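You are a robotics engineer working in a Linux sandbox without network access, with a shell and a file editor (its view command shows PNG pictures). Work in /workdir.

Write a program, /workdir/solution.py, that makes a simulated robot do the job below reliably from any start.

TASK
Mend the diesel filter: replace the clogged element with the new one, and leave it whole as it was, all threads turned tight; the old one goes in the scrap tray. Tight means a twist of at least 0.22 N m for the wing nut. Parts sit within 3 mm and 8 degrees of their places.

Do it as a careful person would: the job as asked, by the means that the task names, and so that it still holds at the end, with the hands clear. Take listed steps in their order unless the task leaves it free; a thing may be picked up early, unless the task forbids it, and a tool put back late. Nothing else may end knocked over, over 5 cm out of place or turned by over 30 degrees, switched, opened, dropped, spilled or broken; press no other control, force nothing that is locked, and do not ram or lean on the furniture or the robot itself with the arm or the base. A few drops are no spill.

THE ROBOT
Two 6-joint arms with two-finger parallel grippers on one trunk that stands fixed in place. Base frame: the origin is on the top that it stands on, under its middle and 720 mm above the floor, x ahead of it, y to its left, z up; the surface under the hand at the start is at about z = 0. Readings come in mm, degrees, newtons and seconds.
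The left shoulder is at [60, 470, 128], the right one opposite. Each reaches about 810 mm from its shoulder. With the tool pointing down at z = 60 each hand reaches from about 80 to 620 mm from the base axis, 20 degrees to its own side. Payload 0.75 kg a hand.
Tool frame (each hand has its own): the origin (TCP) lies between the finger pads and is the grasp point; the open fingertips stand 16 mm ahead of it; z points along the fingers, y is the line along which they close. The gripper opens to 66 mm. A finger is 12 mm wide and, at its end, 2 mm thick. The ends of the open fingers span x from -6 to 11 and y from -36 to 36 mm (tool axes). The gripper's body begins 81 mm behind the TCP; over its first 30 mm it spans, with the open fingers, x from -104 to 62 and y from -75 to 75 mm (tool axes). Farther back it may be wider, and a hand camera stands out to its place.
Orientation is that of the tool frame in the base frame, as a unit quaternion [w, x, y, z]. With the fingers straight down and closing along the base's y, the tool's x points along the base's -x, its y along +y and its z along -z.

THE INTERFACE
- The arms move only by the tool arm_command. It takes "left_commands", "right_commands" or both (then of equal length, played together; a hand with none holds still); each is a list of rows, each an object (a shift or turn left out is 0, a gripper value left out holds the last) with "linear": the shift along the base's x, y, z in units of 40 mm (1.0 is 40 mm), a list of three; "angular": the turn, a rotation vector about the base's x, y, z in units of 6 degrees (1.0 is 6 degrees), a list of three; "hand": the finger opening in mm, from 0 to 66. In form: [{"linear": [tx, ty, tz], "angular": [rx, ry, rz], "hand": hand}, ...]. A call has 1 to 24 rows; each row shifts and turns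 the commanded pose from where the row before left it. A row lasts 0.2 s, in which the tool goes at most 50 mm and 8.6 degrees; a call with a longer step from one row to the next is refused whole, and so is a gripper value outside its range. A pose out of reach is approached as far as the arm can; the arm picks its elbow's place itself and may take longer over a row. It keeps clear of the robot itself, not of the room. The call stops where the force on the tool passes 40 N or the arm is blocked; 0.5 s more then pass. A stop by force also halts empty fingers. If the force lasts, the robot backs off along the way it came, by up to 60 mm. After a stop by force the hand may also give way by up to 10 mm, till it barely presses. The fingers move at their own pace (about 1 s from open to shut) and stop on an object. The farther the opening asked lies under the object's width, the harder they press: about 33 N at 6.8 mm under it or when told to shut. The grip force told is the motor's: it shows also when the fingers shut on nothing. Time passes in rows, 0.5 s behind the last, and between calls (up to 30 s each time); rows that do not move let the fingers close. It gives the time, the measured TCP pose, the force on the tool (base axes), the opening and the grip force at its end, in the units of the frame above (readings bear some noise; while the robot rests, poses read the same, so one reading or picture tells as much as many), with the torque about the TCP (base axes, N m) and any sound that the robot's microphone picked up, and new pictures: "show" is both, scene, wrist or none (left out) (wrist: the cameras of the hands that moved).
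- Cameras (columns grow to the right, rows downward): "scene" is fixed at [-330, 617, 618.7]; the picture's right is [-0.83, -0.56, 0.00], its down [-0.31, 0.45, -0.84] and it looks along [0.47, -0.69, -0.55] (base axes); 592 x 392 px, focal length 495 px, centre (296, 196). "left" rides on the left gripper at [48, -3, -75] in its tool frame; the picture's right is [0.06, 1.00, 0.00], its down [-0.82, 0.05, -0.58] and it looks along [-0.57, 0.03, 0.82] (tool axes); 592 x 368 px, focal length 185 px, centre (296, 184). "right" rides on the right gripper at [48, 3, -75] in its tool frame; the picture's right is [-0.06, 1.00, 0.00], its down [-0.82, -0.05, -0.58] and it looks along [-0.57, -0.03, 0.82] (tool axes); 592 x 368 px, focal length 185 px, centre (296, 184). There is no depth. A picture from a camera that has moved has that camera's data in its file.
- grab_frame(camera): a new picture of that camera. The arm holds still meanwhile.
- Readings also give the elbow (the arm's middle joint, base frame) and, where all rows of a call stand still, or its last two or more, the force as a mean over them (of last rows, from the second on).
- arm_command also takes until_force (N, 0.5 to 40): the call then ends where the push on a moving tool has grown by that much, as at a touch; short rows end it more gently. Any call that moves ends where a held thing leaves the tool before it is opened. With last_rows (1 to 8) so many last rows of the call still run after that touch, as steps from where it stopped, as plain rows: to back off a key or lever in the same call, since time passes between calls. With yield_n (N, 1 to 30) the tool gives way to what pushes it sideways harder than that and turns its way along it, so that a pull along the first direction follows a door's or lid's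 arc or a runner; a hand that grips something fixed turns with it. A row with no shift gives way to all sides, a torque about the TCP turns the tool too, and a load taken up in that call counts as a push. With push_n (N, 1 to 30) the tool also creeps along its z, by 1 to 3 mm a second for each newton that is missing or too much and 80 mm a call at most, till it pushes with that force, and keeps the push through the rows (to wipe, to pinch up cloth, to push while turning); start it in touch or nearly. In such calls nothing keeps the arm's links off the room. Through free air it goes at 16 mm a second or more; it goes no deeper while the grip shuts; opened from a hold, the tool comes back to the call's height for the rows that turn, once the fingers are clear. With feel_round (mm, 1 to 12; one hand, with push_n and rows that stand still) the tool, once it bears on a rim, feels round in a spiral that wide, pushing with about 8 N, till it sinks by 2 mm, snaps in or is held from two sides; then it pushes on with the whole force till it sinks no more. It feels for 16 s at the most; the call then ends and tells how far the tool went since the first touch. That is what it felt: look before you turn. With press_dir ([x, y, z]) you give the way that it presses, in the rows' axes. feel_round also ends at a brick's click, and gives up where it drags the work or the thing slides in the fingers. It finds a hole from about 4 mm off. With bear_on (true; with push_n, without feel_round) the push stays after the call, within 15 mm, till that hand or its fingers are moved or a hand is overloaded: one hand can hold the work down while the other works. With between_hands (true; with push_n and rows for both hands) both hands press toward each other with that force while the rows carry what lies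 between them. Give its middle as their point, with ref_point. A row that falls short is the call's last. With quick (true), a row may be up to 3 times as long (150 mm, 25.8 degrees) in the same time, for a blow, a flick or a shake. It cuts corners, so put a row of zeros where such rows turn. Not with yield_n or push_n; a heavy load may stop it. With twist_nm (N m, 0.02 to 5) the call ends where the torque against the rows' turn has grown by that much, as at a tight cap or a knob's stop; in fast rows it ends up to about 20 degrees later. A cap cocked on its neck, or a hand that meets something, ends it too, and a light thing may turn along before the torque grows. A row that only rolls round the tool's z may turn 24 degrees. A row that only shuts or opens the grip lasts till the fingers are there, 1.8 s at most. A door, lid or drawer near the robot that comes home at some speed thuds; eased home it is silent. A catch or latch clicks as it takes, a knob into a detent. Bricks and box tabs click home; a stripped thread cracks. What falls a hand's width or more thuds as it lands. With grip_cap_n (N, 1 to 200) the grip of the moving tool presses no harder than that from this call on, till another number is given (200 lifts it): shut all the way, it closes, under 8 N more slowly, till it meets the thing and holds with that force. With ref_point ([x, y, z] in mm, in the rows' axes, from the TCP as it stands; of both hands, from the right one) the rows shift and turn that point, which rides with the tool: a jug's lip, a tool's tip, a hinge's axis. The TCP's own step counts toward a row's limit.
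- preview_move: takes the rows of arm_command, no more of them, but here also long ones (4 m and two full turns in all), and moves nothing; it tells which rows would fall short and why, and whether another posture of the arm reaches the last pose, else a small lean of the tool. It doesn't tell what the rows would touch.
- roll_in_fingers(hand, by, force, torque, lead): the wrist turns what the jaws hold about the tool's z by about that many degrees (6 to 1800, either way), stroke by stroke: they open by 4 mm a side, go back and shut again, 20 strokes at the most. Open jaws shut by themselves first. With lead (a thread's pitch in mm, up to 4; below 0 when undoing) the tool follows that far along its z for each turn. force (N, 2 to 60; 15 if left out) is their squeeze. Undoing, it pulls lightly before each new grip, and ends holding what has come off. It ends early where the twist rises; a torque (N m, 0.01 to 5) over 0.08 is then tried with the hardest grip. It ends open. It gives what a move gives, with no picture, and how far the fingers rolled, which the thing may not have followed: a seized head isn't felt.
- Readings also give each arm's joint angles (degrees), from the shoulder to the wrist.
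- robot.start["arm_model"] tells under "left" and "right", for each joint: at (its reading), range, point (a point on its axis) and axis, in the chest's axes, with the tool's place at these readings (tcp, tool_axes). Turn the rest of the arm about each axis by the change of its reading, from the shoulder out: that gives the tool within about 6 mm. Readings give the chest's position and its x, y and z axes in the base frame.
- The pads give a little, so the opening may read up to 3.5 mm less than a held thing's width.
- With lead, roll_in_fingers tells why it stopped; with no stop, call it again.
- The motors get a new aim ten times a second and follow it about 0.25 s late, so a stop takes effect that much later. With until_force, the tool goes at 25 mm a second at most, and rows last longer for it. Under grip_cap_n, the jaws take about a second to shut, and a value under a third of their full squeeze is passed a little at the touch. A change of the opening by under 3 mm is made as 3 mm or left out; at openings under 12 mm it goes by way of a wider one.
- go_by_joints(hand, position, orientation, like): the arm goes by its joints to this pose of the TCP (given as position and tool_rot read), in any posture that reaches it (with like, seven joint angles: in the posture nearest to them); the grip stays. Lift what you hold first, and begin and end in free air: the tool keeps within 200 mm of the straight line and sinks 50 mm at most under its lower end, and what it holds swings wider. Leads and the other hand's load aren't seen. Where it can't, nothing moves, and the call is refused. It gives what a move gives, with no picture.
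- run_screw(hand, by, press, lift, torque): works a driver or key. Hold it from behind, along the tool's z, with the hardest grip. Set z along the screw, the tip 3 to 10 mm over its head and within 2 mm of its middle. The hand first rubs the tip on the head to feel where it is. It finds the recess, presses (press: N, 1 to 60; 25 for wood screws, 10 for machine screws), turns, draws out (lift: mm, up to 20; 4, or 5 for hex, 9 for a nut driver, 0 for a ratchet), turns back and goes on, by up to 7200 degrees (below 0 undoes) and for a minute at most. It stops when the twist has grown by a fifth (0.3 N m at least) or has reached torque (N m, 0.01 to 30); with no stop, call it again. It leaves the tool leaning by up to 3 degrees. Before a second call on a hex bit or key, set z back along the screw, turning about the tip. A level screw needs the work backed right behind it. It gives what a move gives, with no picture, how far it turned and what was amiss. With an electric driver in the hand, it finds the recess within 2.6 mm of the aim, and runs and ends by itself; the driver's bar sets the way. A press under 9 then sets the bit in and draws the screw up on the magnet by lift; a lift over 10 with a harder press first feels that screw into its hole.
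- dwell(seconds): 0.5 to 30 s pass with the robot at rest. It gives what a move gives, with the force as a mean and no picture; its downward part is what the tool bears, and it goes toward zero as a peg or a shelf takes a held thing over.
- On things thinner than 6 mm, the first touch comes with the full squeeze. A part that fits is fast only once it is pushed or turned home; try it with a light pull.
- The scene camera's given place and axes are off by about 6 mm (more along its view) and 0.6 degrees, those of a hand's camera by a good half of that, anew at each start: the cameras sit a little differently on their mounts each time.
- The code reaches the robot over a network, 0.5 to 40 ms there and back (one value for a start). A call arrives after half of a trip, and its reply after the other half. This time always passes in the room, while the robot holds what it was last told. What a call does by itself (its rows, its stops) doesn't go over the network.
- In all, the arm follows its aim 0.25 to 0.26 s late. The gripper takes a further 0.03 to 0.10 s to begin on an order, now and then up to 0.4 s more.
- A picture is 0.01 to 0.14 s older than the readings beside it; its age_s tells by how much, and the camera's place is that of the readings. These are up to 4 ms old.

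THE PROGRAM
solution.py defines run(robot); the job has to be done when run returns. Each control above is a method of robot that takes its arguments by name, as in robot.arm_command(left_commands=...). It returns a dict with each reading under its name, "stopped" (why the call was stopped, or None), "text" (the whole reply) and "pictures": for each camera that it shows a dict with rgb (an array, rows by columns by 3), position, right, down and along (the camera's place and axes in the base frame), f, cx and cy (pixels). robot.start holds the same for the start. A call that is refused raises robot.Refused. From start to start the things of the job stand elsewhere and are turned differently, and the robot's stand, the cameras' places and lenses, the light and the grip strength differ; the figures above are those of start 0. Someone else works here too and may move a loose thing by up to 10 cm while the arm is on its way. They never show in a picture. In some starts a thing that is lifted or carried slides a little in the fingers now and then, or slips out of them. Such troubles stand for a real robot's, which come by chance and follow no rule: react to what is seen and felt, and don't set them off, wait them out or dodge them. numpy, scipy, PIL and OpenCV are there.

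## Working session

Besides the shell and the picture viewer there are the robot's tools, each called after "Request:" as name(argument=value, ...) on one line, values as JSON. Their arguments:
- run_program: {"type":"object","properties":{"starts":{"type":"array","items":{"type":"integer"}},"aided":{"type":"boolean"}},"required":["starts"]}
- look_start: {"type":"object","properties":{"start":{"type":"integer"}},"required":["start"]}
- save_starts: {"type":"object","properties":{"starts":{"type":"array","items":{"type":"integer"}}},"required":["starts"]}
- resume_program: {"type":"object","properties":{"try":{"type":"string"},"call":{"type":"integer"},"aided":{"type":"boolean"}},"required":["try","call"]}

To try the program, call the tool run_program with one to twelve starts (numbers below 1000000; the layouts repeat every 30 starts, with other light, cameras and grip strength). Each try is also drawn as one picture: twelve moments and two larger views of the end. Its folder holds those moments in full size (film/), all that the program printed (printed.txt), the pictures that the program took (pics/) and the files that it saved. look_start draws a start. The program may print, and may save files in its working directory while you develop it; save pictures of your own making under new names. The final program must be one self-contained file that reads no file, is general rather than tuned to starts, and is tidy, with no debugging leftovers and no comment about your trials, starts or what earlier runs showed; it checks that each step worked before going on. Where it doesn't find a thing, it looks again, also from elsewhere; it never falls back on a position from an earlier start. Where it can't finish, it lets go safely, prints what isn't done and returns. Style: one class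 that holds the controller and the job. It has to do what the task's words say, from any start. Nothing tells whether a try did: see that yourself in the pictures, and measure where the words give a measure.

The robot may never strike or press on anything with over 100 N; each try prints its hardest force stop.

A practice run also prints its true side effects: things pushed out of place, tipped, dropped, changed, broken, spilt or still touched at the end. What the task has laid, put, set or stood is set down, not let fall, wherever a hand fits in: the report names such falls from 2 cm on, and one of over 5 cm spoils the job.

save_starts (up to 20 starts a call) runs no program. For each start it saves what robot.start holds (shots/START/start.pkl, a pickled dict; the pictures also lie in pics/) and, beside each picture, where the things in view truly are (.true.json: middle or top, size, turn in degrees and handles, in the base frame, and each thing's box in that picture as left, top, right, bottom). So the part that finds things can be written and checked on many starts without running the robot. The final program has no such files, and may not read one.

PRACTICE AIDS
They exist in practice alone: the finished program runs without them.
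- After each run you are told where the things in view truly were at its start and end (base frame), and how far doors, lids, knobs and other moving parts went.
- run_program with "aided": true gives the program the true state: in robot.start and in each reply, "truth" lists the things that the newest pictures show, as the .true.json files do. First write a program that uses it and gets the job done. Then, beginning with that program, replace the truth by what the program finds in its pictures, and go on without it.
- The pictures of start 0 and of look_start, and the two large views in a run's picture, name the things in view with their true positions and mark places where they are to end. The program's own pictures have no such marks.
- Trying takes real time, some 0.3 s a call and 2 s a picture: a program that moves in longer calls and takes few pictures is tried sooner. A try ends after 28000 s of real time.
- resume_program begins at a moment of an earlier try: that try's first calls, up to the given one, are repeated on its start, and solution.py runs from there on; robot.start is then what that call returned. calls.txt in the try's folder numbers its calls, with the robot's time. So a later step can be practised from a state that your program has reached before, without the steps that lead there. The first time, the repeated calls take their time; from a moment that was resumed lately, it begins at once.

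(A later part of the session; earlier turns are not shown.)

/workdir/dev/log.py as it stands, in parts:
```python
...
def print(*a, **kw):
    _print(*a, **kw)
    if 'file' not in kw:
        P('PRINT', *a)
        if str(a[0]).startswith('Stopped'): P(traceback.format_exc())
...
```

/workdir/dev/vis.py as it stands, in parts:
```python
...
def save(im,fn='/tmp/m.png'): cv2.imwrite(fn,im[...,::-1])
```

View /workdir/runs/062_start1017/film.png

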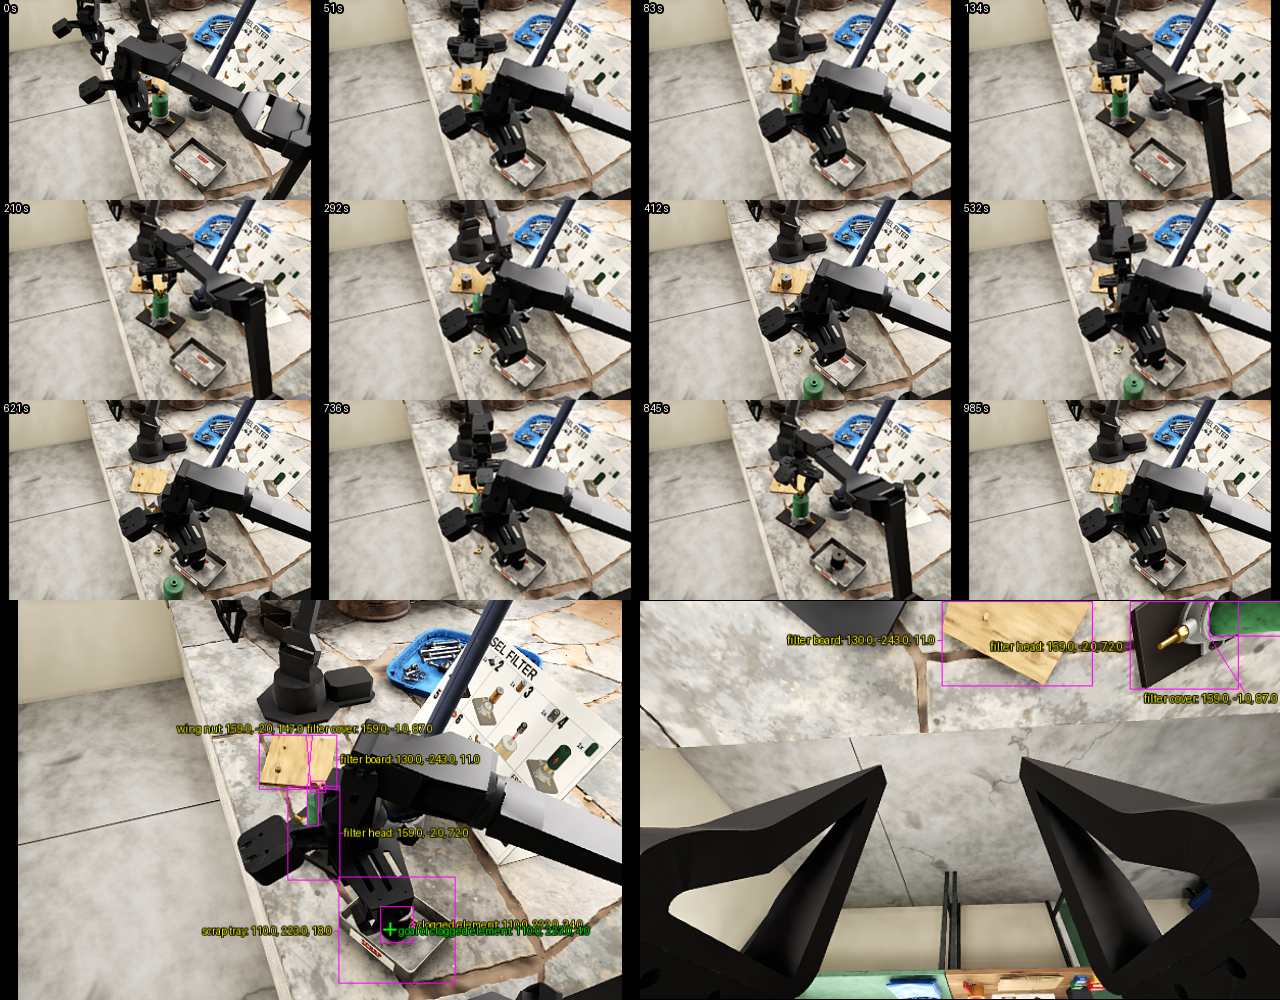

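```bash
cd /workdir && ls runs/062_start1017 && cat runs/062_start1017/printed.txt | cut -c1-200 | tail -30; ls runs/062_start1017/pics/*.png | wc -l; ls runs/062_start1017/pics/*.png | tail -20; head -5 runs/062_start1017/calls.txt | cut -c1-200; grep -n "def " solution.py | tail -50
```

```text
calls.txt
film
film.png
pics
printed.txt
solution.py
The filter is mended and the old element is in the scrap tray.
90
runs/062_start1017/pics/641_right.png
runs/062_start1017/pics/662_right.png
runs/062_start1017/pics/690_right.png
runs/062_start1017/pics/695_scene.png
runs/062_start1017/pics/700_left.png
runs/062_start1017/pics/703_left.png
runs/062_start1017/pics/713_left.png
runs/062_start1017/pics/731_left.png
runs/062_start1017/pics/750_left.png
runs/062_start1017/pics/764_left.png
runs/062_start1017/pics/776_left.png
runs/062_start1017/pics/791_left.png
runs/062_start1017/pics/803_left.png
runs/062_start1017/pics/816_left.png
runs/062_start1017/pics/838_left.png
runs/062_start1017/pics/869_left.png
runs/062_start1017/pics/887_left.png
runs/062_start1017/pics/892_scene.png
runs/062_start1017/pics/896_left.png
runs/062_start1017/pics/898_left.png
1 0.9 s go_by_joints
2 2.2 s arm_command
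3 2.9 s go_by_joints
4 3.8 s go_by_joints
5 5.8 s arm_command
1298:    def arms_in(self, view):
1310:    def leads(self, part):
1324:    def examine(self, part, spot, levels, reach):
1335:    def search(self, part):
1348:    def grasp(self, hand, part, rot):
1367:    def relax(self, hand):
1374:    def shut_on(self, hand, part):
1383:    def let_go(self, hand):
1390:    def check_hold(self, hand, view):
1408:    def held_pose(self, part, rot, foot, slant=(0, 0)):
1413:    def held_point(self, hand, up=0.0):
1418:    def lower(self, hand, height, stride=1.0):
1422:    def resting_rot(self, part, yaw):
1429:    def drag(self, hand, way):
1436:    def set_down(self, hand, place, yaw):
1457:    def fetch(self, hand, part):
1471:    def stud_lean(self, hand, part):
1475:    def stud_rot(self, hand, lean):
1478:    def inspect(self, hand, part):
1493:    def take_off(self, hand, part):
1501:    def find_tip(self, hand, rot):
1520:    def slide_home(self, hand, rot):
1540:    def nut_yaws(self, hand):
1544:    def reach_nut(self, hand, least_yaw):
1555:    def grip_nut(self, hand, yaw):
1575:    def turn_nut(self, hand, angle):
1580:    def nut_is_free(self, hand):
1593:    def twist(self, hand):
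1597:    def unscrew_nut(self, hand):
1608:    def start_nut(self, hand):
1620:    def tighten_nut(self, hand, yaw):
1643:    def sweep(self, hand, position, rot):
1650:    def survey_table(self, lift, twist):
1661:    def find_things(self):
1681:    def nearer_hand(self, place):
1684:    def hand_for(self, part):
1689:    def plan_parking(self, part):
1703:    def get(self, hand, part):
1714:    def strip(self, part):
1721:    def scrap(self, part):
1739:    def mount(self, part):
1752:    def fasten(self, nut):
1764:    def empty_hand(self, hand):
1779:    def handy(self, part):
1784:    def rescue(self, part):
1795:    def recover(self, part):
1811:    def persist(self, step, part):
1825:    def withdraw(self):
1836:    def run(self):
1853:def run(robot):
```

```bash
cd /workdir && sed -n 1470,1540p solution.py; sed -n 1700,1854p solution.py; ls runs/062_start1017/pics/*.png | xargs -n1 basename | tr '\n' ' '
```

```text
    def stud_lean(self, hand, part):
        """The lean that a hand needs to hold a part over the stud."""
        return 0.0 if part.name == 'wing nut' else self.lean_for(hand, np.r_[self.stud, self.carry_height(part)])

    def stud_rot(self, hand, lean):
        return pointing_down(self.heading(hand, self.stud), lean)

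    def inspect(self, hand, part):
        """Look whether a part is on the stud; tells whether it also is down on its seat."""
        self.travel(hand, self.stud, self.stud_rot(hand, self.lean_for(hand, np.r_[self.stud, TRAVEL])))
        views = [self.find_stud(hand)]
        foot = np.r_[self.stud, part.seat]
        if self.seat_likeness(part, views[0]) < part.sits:
            views += self.look_round(hand, self.stud)
        part.mounted = np.median([self.seat_likeness(part, view) for view in views]) >= part.sits
        if part.mounted and part.name == 'cover':
            height = self.fit_part(part, views, foot, rise=4)[2]
            foot[2] = height if height > part.seat + 4 else part.seat
        if part.mounted:
            part.foot, part.axis = foot, UP
        return part.mounted and foot[2] == part.seat

    def take_off(self, hand, part):
        """Take hold of a part that is on the stud."""
        rot = self.stud_rot(hand, self.stud_lean(hand, part))
        self.travel(hand, self.stud, rot, part.opening)
        self.find_stud(hand)
        part.foot = np.r_[self.stud, part.foot[2]]
        self.grasp(hand, part, rot)

    def find_tip(self, hand, rot):
        """Bring the held part's hole onto the stud's tip, feeling for it in a spiral."""
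        part = self.arms[hand].load
        self.travel(hand, self.stud, rot)
        self.find_stud(hand)
        if part.gate < STUD_TOP:
            self.poise(hand, *self.held_pose(part, rot, np.r_[self.stud, STUD_TOP + 4]), within=1.0)
            if self.lower(hand, part.gate + 14, stride=20):
                raise Mishap('the %s does not go over the element' % part.name)
        for offset in SPIRAL[:14]:
            self.poise(hand, *self.held_pose(part, rot, np.r_[self.stud + offset, part.gate + 5]), drop=5)
            if not self.lower(hand, part.gate - 6) or part.name == 'wing nut':
                return
            self.check_hold(hand, self.look(hand))
            if self.held_point(hand)[2] > part.gate + 4:
                break
            self.rise(hand, self.pose(hand)[0][2] + 6)
        raise Mishap('the %s does not go over the stud' % part.name)

    def slide_home(self, hand, rot):
        """Lower a part that is on the stud to its seat; where it catches, swing its other end in a spiral."""
        part, hole = self.arms[hand].load, STUD_TOP - self.arms[hand].load.gate
        xy, seated = self.held_point(hand, hole)[:2], part.seat + (9 if part.name == 'spring' else 3.5)
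        for offset in SPIRAL[1:12]:
            if not self.lower(hand, part.seat + 10, stride=12):
                self.lower(hand, part.seat - 8)
            if self.held_point(hand)[2] > seated:
                self.check_hold(hand, self.look(hand))
            height = self.held_point(hand)[2]
            if height < seated:
                return
            self.rise(hand, self.pose(hand)[0][2] + 4)
            slant = offset / part.height * (part.height > 50)
            foot = np.r_[xy - hole * slant + 0.5 * offset * (part.height < 50), height + 3]
            self.poise(hand, *self.held_pose(part, rot, foot, slant), drop=2, within=0.6)
        raise Mishap('the %s does not go down to its seat' % part.name)

    # ------------------------------------------------------------------ the wing nut

    def nut_yaws(self, hand):
            raise Trouble('there is no room for the %s' % part.name)
        return plan

    def get(self, hand, part):
        """Take a part from the stud or from where it stands, and lift it clear."""
        if not part.mounted:
            self.fetch(hand, part)
        elif part.name == 'wing nut':
            self.unscrew_nut(hand)
        else:
            self.take_off(hand, part)
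        part.mounted = False
        self.rise(hand, self.carry_height(part), step=8)

    def strip(self, part):
        """Take a part off the filter and stand it on the table."""
        if part.mounted:
            hand, place, yaw = self.plan_parking(part)
            self.get(hand, part)
            self.set_down(hand, place, yaw)

    def scrap(self, part):
        """Stand the old element in the middle of the scrap tray, and see that it is there."""
        hand = self.nearer_hand(self.tray.middle)
        if part.mounted or part.fell or self.tray_depth(part.foot[:2]) < part.radius:
            self.get(hand, part)
            for _ in range(3):
                place = np.r_[self.tray.middle, 4]
                yaw = self.best_yaw(hand, part, place, upright_lean(part.held_axis))[0]
                self.travel(hand, place, self.resting_rot(part, yaw))
                if not self.find_tray(hand):
                    break
            self.set_down(hand, place, yaw)
        self.travel(hand, part.foot, pointing_down(self.best_yaw(hand, part, part.foot, 0)[0]))
        foot, likeness = self.spot_part(part, [self.look(hand)], part.foot, 30)
        self.find_tray(hand)
        if likeness < 0.85 * part.stands or self.tray_depth(foot[:2]) < part.radius:
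            raise Mishap('the old element is not in the scrap tray')

    def mount(self, part):
        """Put a part on the stud, down on its seat."""
        if part.mounted and part.foot[2] == part.seat and not part.fell:
            return
        hand = self.hand_for(part)
        self.get(hand, part)
        rot = self.stud_rot(hand, upright_lean(part.held_axis))
        self.find_tip(hand, rot)
        self.slide_home(hand, rot)
        self.let_go(hand)
        if not self.inspect(hand, part):
            raise Mishap('the %s is not on its seat' % part.name)

    def fasten(self, nut):
        """Screw the wing nut on, tight."""
        hand = self.hand_for(nut)
        if nut.mounted:
            yaw = self.reach_nut(hand, self.nut_yaws(hand)[0] + 20)
        else:
            self.start_nut(hand)
            yaw = self.yaw(hand) + 180
        self.tighten_nut(hand, yaw)
        if not self.inspect(hand, nut):
            raise Mishap('the wing nut is not on its seat')

    def empty_hand(self, hand):
        """Put whatever a hand holds on the table; a part that is on the stud stays there."""
        part = self.arms[hand].load
        if part is None:
            self.set_fingers(hand, min(66, self.width(hand) + 15))
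        elif part.mounted:
            self.let_go(hand)
        else:
            lean = upright_lean(part.held_axis)
            lying = excess_lean(lean) > RIGHTS_ITSELF   # then it needs room for the slanted grip that stands it up
            _, foot, yaw = self.parking_spot(hand, part, np.clip(-lean if lying else lean, LEANS[0], LEANS[-1]), lying)
            if foot is None:
                raise Trouble('there is no room for the %s' % part.name)
            self.set_down(hand, foot, yaw)

    def handy(self, part):
        """Whether a loose part stands clear of the filter, where the hand that needs it can take it at ease."""
        clear = np.linalg.norm(part.foot[:2] - self.stud) > (100 if part.height > 50 else 45)
        return clear and upright(part) and self.plan_grip(self.hand_for(part), part)[1] < 300

    def rescue(self, part):
        """Take a part that lies, or stands awkwardly, to a free spot of the table."""
        cost, hand, rot, part.foot, part.axis = self.plan_rescue(part)
        if cost > 1200:
            raise Trouble('no hand can get at the %s' % part.name)
        self.travel(hand, self.grip_position(part, part.foot, part.axis, rot)[0], rot, part.opening)
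        self.grasp(hand, part, rot)
        part.rescues += 1
        self.rise(hand, self.carry_height(part), step=8)
        self.empty_hand(hand)

    def recover(self, part):
        """After a mishap: put down a part that is still held, or find where it has got to and stand it up."""
        hand = self.active
        if self.arms[hand].load is not None:
            return self.empty_hand(hand)
        self.set_fingers(hand, part.opening)
        if part.mounted or np.linalg.norm(part.foot[:2] - self.stud) < 70:
            was_mounted, height = part.mounted, part.foot[2]
            self.inspect(hand, part)
            if part.mounted and part.name == 'wing nut':
                part.foot[2] = height if was_mounted else part.gate
        if not part.mounted:
            self.search(part)
            if not self.handy(part):
                self.rescue(part)

    def persist(self, step, part):
        """Do a step, and take it up again after each mishap."""
        self.tried, part.rescues = [], 0
        for attempt in range(14):
            try:
                if attempt:
                    self.recover(part)
                else:
                    self.before = self.overview()
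                return step(part)
            except Mishap as mishap:
                print('Trying again: %s.' % mishap)
        raise Trouble('the %s could not be handled' % part.name)

    def withdraw(self):
        """End with the fingers empty and the hands clear of the work."""
        for _ in range(3):
            try:
                if self.active is not None:
                    self.empty_hand(self.active)
                    self.stand_by(self.active)
                return
            except Exception as trouble:
                print('While withdrawing: %s.' % trouble)

    def run(self):
        steps = [(self.strip, name, 'take off the ' + name) for name in ('wing nut', 'washer', 'cover', 'spring')]
        steps += [(self.scrap, 'old element', 'put the old element in the scrap tray')]
        steps += [(self.mount, name, 'put on the ' + name) for name in ('new element', 'spring', 'cover', 'washer')]
        steps += [(self.fasten, 'wing nut', 'screw the wing nut tight'),
                  (self.scrap, 'old element', 'see that the old element is still in the scrap tray')]
        try:
            self.find_things()
            while steps:
                self.persist(steps[0][0], self.parts[steps[0][1]])
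                steps.pop(0)
            print('The filter is mended and the old element is in the scrap tray.')
        except Exception as trouble:
            print('Stopped: %s. Not done: %s.' % (trouble, '; '.join(words for _, _, words in steps)))
        self.withdraw()


def run(robot):
    FilterJob(robot).run()
000_left.png 000_right.png 000_scene.png 010_left.png 014_left.png 017_left.png 021_left.png 024_left.png 028_left.png 033_left.png 036_left.png 041_right.png 045_right.png 048_right.png 052_right.png 055_right.png 059_right.png 064_right.png 067_right.png 074_scene.png 079_left.png 085_left.png 090_left.png 100_left.png 115_left.png 125_left.png 134_left.png 152_left.png 164_left.png 175_left.png 186_left.png 197_left.png 212_left.png 230_left.png 235_scene.png 240_right.png 251_right.png 268_right.png 274_scene.png 279_left.png 293_left.png 310_left.png 315_scene.png 320_right.png 336_right.png 353_right.png 358_scene.png 363_left.png 385_left.png 390_left.png 408_left.png 413_left.png 415_left.png 420_scene.png 425_right.png 428_right.png 439_right.png 490_right.png 495_scene.png 499_right.png 502_right.png 512_right.png 551_right.png 557_scene.png 562_left.png 565_left.png 580_left.png 628_left.png 633_scene.png 638_right.png 641_right.png 662_right.png 690_right.png 695_scene.png 700_left.png 703_left.png 713_left.png 731_left.png 750_left.png 764_left.png 776_left.png 791_left.png 803_left.png 816_left.png 838_left.png 869_left.png 887_left.png 892_scene.png 896_left.png 898_left.png 
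```

```bash
cd /workdir && cat > /tmp/mont.py <<'E'
import glob, os, sys
from PIL import Image, ImageDraw
def row(run):
    fs = sorted(glob.glob(f'runs/{run}/pics/*.png'), key=lambda f: int(os.path.basename(f).split('_')[0]))
    idx = [i for i, f in enumerate(fs) if f.endswith('scene.png') and i > 3]
    return fs, idx
runs = sys.argv[2:]
W, H = 330, 250
im = Image.new('RGB', (W*5, H*len(runs)))
d = ImageDraw.Draw(im)
for r, run in enumerate(runs):
    fs, idx = row(run)
    print(run, len(idx), [os.path.basename(fs[i]) for i in idx])
    for c, i in enumerate(idx[-5:]):
        f = fs[i-1]
        p = Image.open(f).convert('RGB').crop((186, 20, 406, 187)).resize((W, H), Image.LANCZOS)
        im.paste(p, (c*W, r*H))
        d.text((c*W+3, r*H+3), run[-4:]+' '+os.path.basename(f), fill=(255,255,0))
im.save(sys.argv[1])
E
python3 /tmp/mont.py /tmp/chk_a.png 061_start1006 061_start1007 062_start1016 062_start1017 062_start1019
python3 /tmp/mont.py /tmp/chk_b.png 062_start1020 062_start1021 062_start1022 062_start1023
for r in runs/061_start100[67] runs/062_*; do echo "== $r"; cat $r/printed.txt | cut -c1-200; done
```

```text
061_start1006 11 ['074_scene.png', '253_scene.png', '293_scene.png', '334_scene.png', '376_scene.png', '433_scene.png', '509_scene.png', '574_scene.png', '650_scene.png', '710_scene.png', '898_scene.png']
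061_start1007 11 ['074_scene.png', '244_scene.png', '287_scene.png', '339_scene.png', '380_scene.png', '432_scene.png', '505_scene.png', '572_scene.png', '641_scene.png', '714_scene.png', '906_scene.png']
062_start1016 11 ['074_scene.png', '231_scene.png', '268_scene.png', '315_scene.png', '362_scene.png', '413_scene.png', '491_scene.png', '557_scene.png', '636_scene.png', '692_scene.png', '880_scene.png']
062_start1017 11 ['074_scene.png', '235_scene.png', '274_scene.png', '315_scene.png', '358_scene.png', '420_scene.png', '495_scene.png', '557_scene.png', '633_scene.png', '695_scene.png', '892_scene.png']
062_start1019 12 ['074_scene.png', '247_scene.png', '285_scene.png', '333_scene.png', '372_scene.png', '427_scene.png', '441_scene.png', '647_scene.png', '720_scene.png', '798_scene.png', '863_scene.png', '1068_scene.png']
062_start1020 13 ['074_scene.png', '248_scene.png', '287_scene.png', '334_scene.png', '380_scene.png', '436_scene.png', '519_scene.png', '589_scene.png', '619_scene.png', '677_scene.png', '812_scene.png', '884_scene.png', '1067_scene.png']
062_start1021 15 ['074_scene.png', '233_scene.png', '271_scene.png', '301_scene.png', '365_scene.png', '428_scene.png', '455_scene.png', '589_scene.png', '756_scene.png', '807_scene.png', '886_scene.png', '957_scene.png', '1051_scene.png', '1125_scene.png', '1319_scene.png']
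062_start1022 12 ['074_scene.png', '233_scene.png', '273_scene.png', '313_scene.png', '358_scene.png', '415_scene.png', '488_scene.png', '560_scene.png', '579_scene.png', '693_scene.png', '755_scene.png', '957_scene.png']
062_start1023 11 ['074_scene.png', '246_scene.png', '283_scene.png', '328_scene.png', '369_scene.png', '427_scene.png', '516_scene.png', '582_scene.png', '649_scene.png', '706_scene.png', '908_scene.png']
== runs/061_start1006
The filter is mended and the old element is in the scrap tray.
== runs/061_start1007
The filter is mended and the old element is in the scrap tray.
== runs/062_start1016
The filter is mended and the old element is in the scrap tray.
== runs/062_start1017
The filter is mended and the old element is in the scrap tray.
== runs/062_start1018
Trying again: the washer has left the fingers.
Trying again: the fingers did not shut on the washer.
Trying again: the fingers met something beside the washer.
Trying again: the fingers did not shut on the washer.
Trying again: the fingers did not shut on the washer.
Stopped: the washer does not show. Not done: put on the washer; screw the wing nut tight; see that the old element is still in the scrap tray.
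== runs/062_start1019
Trying again: the new element does not stand where it should.
The filter is mended and the old element is in the scrap tray.
== runs/062_start1020
Trying again: the cover has left the fingers.
Trying again: the cover does not stand where it should.
The filter is mended and the old element is in the scrap tray.
== runs/062_start1021
Trying again: the cover has left the fingers.
Trying again: the cover does not stand where it should.
Trying again: the spring has left the fingers.
Trying again: the spring does not stand where it should.
The filter is mended and the old element is in the scrap tray.
== runs/062_start1022
Trying again: the fingers did not shut on the cover.
The filter is mended and the old element is in the scrap tray.
== runs/062_start1023
The filter is mended and the old element is in the scrap tray.
```

View /tmp/chk_a.png

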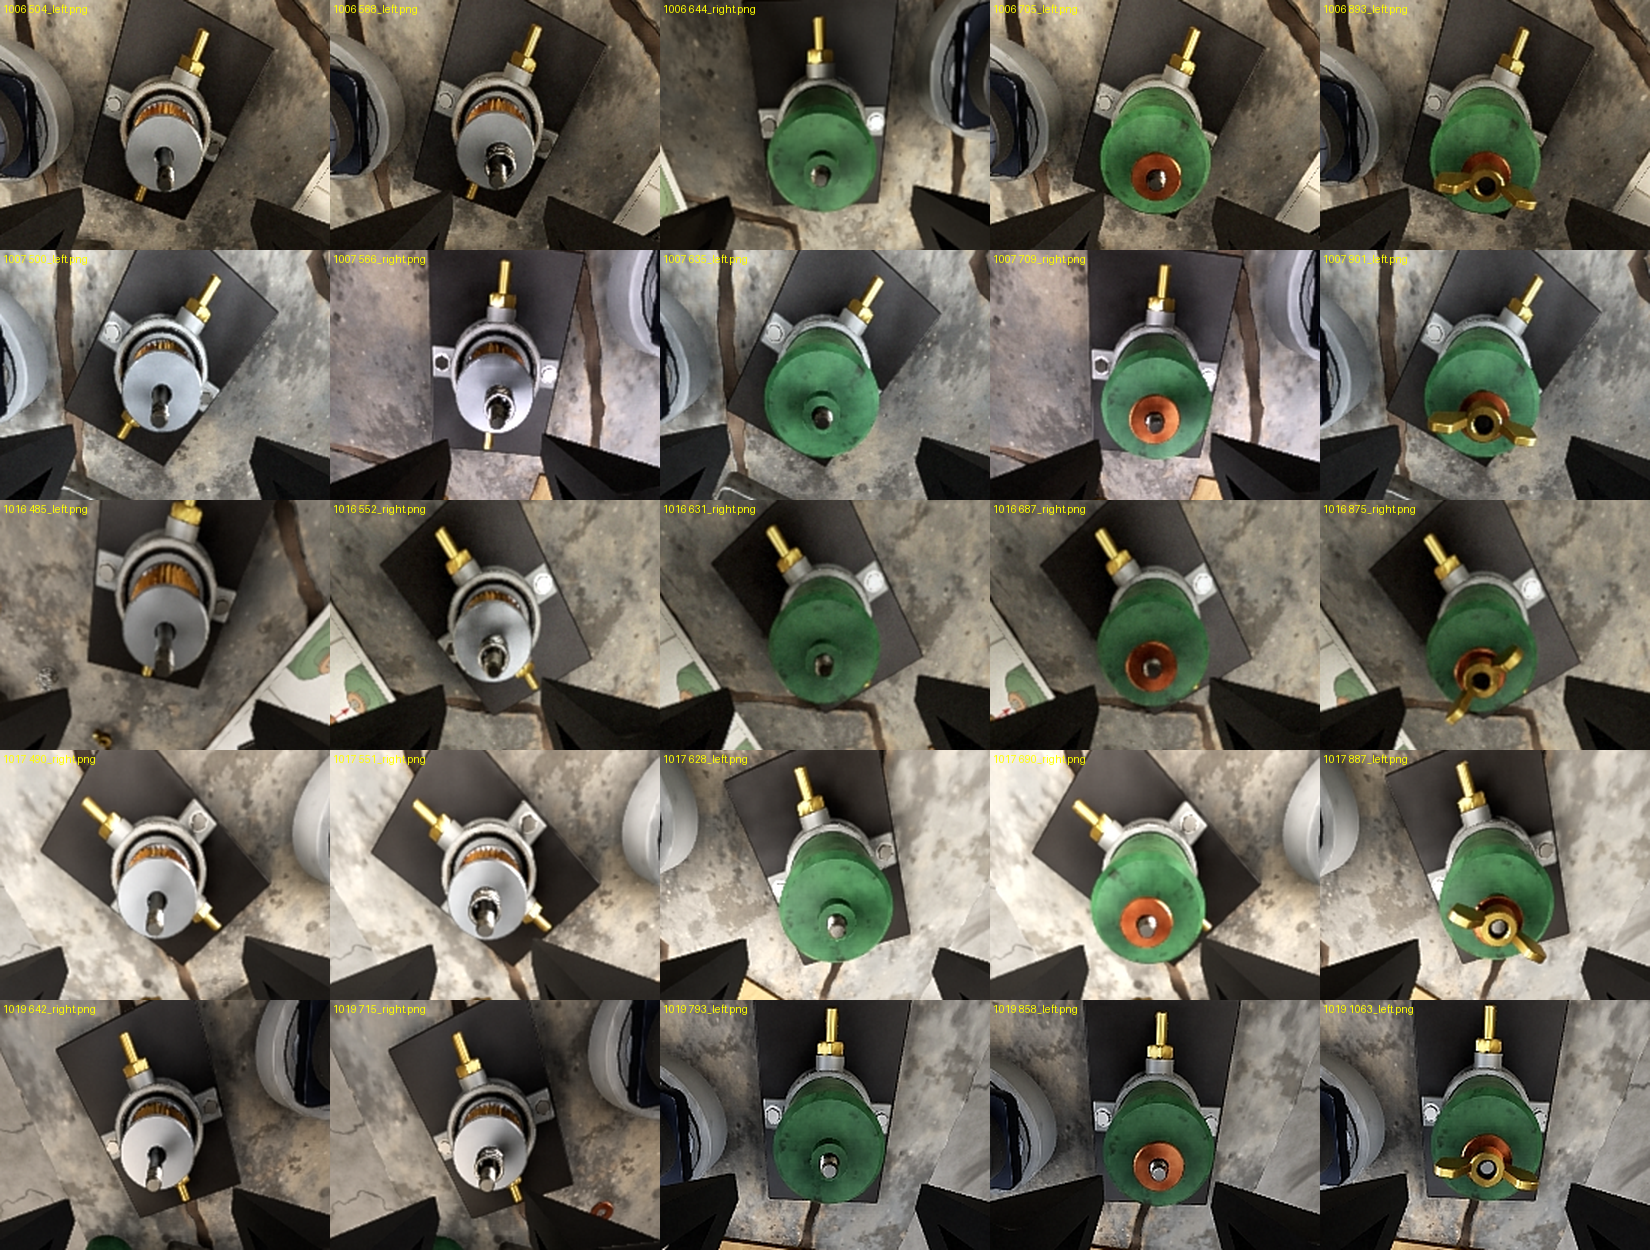

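```bash
cd /workdir && cat > /tmp/mont2.py <<'E'
import glob, os, sys
from PIL import Image, ImageDraw
runs = ['062_start1020','062_start1021','062_start1022','062_start1023']
W, H, N = 220, 167, 8
im = Image.new('RGB', (W*N, H*len(runs)))
d = ImageDraw.Draw(im)
for r, run in enumerate(runs):
    fs = sorted(glob.glob(f'runs/{run}/pics/*.png'), key=lambda f: int(os.path.basename(f).split('_')[0]))
    idx = [i for i, f in enumerate(fs) if f.endswith('scene.png') and i > 3]
    for c, i in enumerate(idx[-N:]):
        f = fs[i-1]
        im.paste(Image.open(f).convert('RGB').crop((186, 20, 406, 187)), (c*W, r*H))
        d.text((c*W+3, r*H+3), run[-4:]+' '+os.path.basename(f), fill=(255,255,0))
im.save('/tmp/chk_b.png')
E
python3 /tmp/mont2.py
```

```text
(no output)
```

View /tmp/chk_b.png

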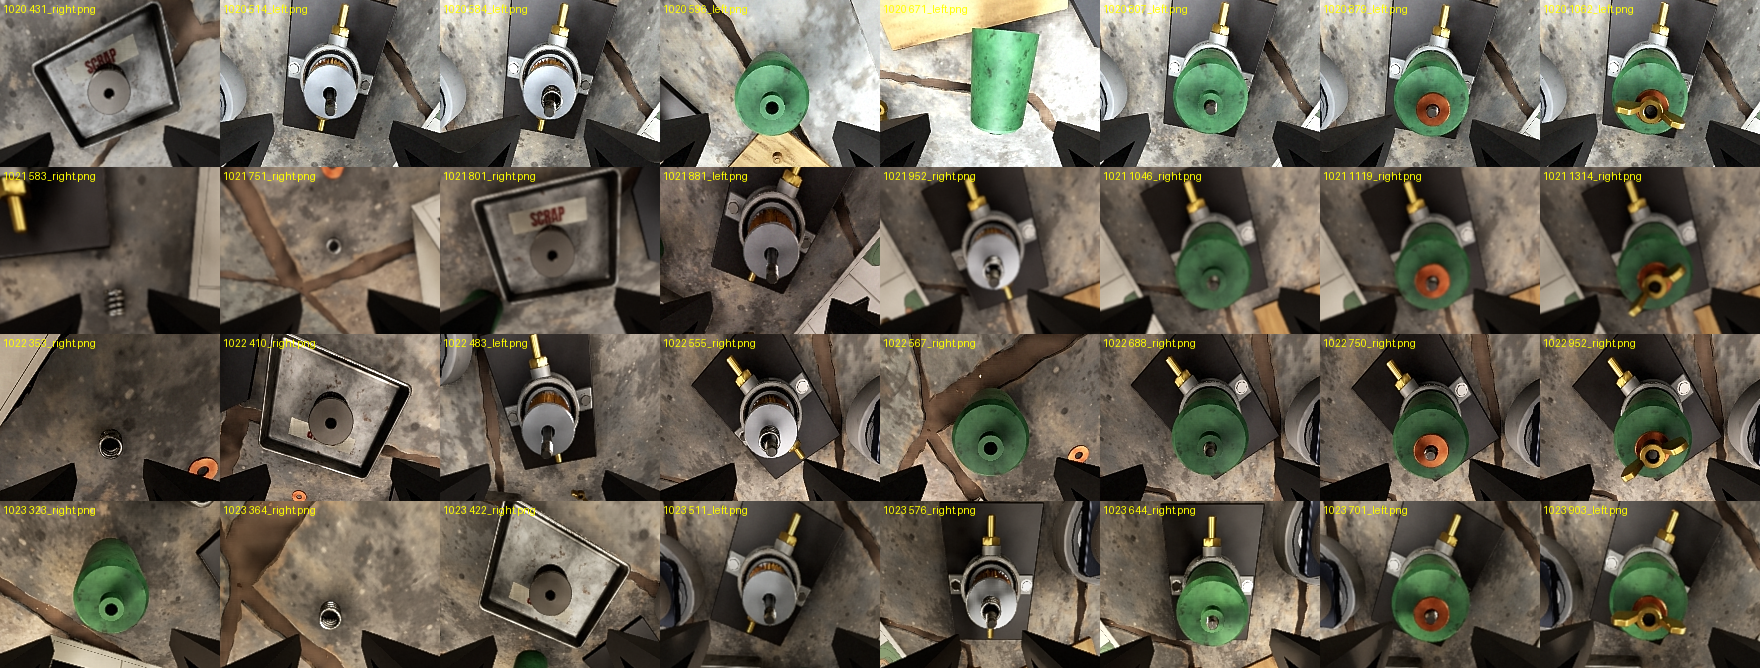

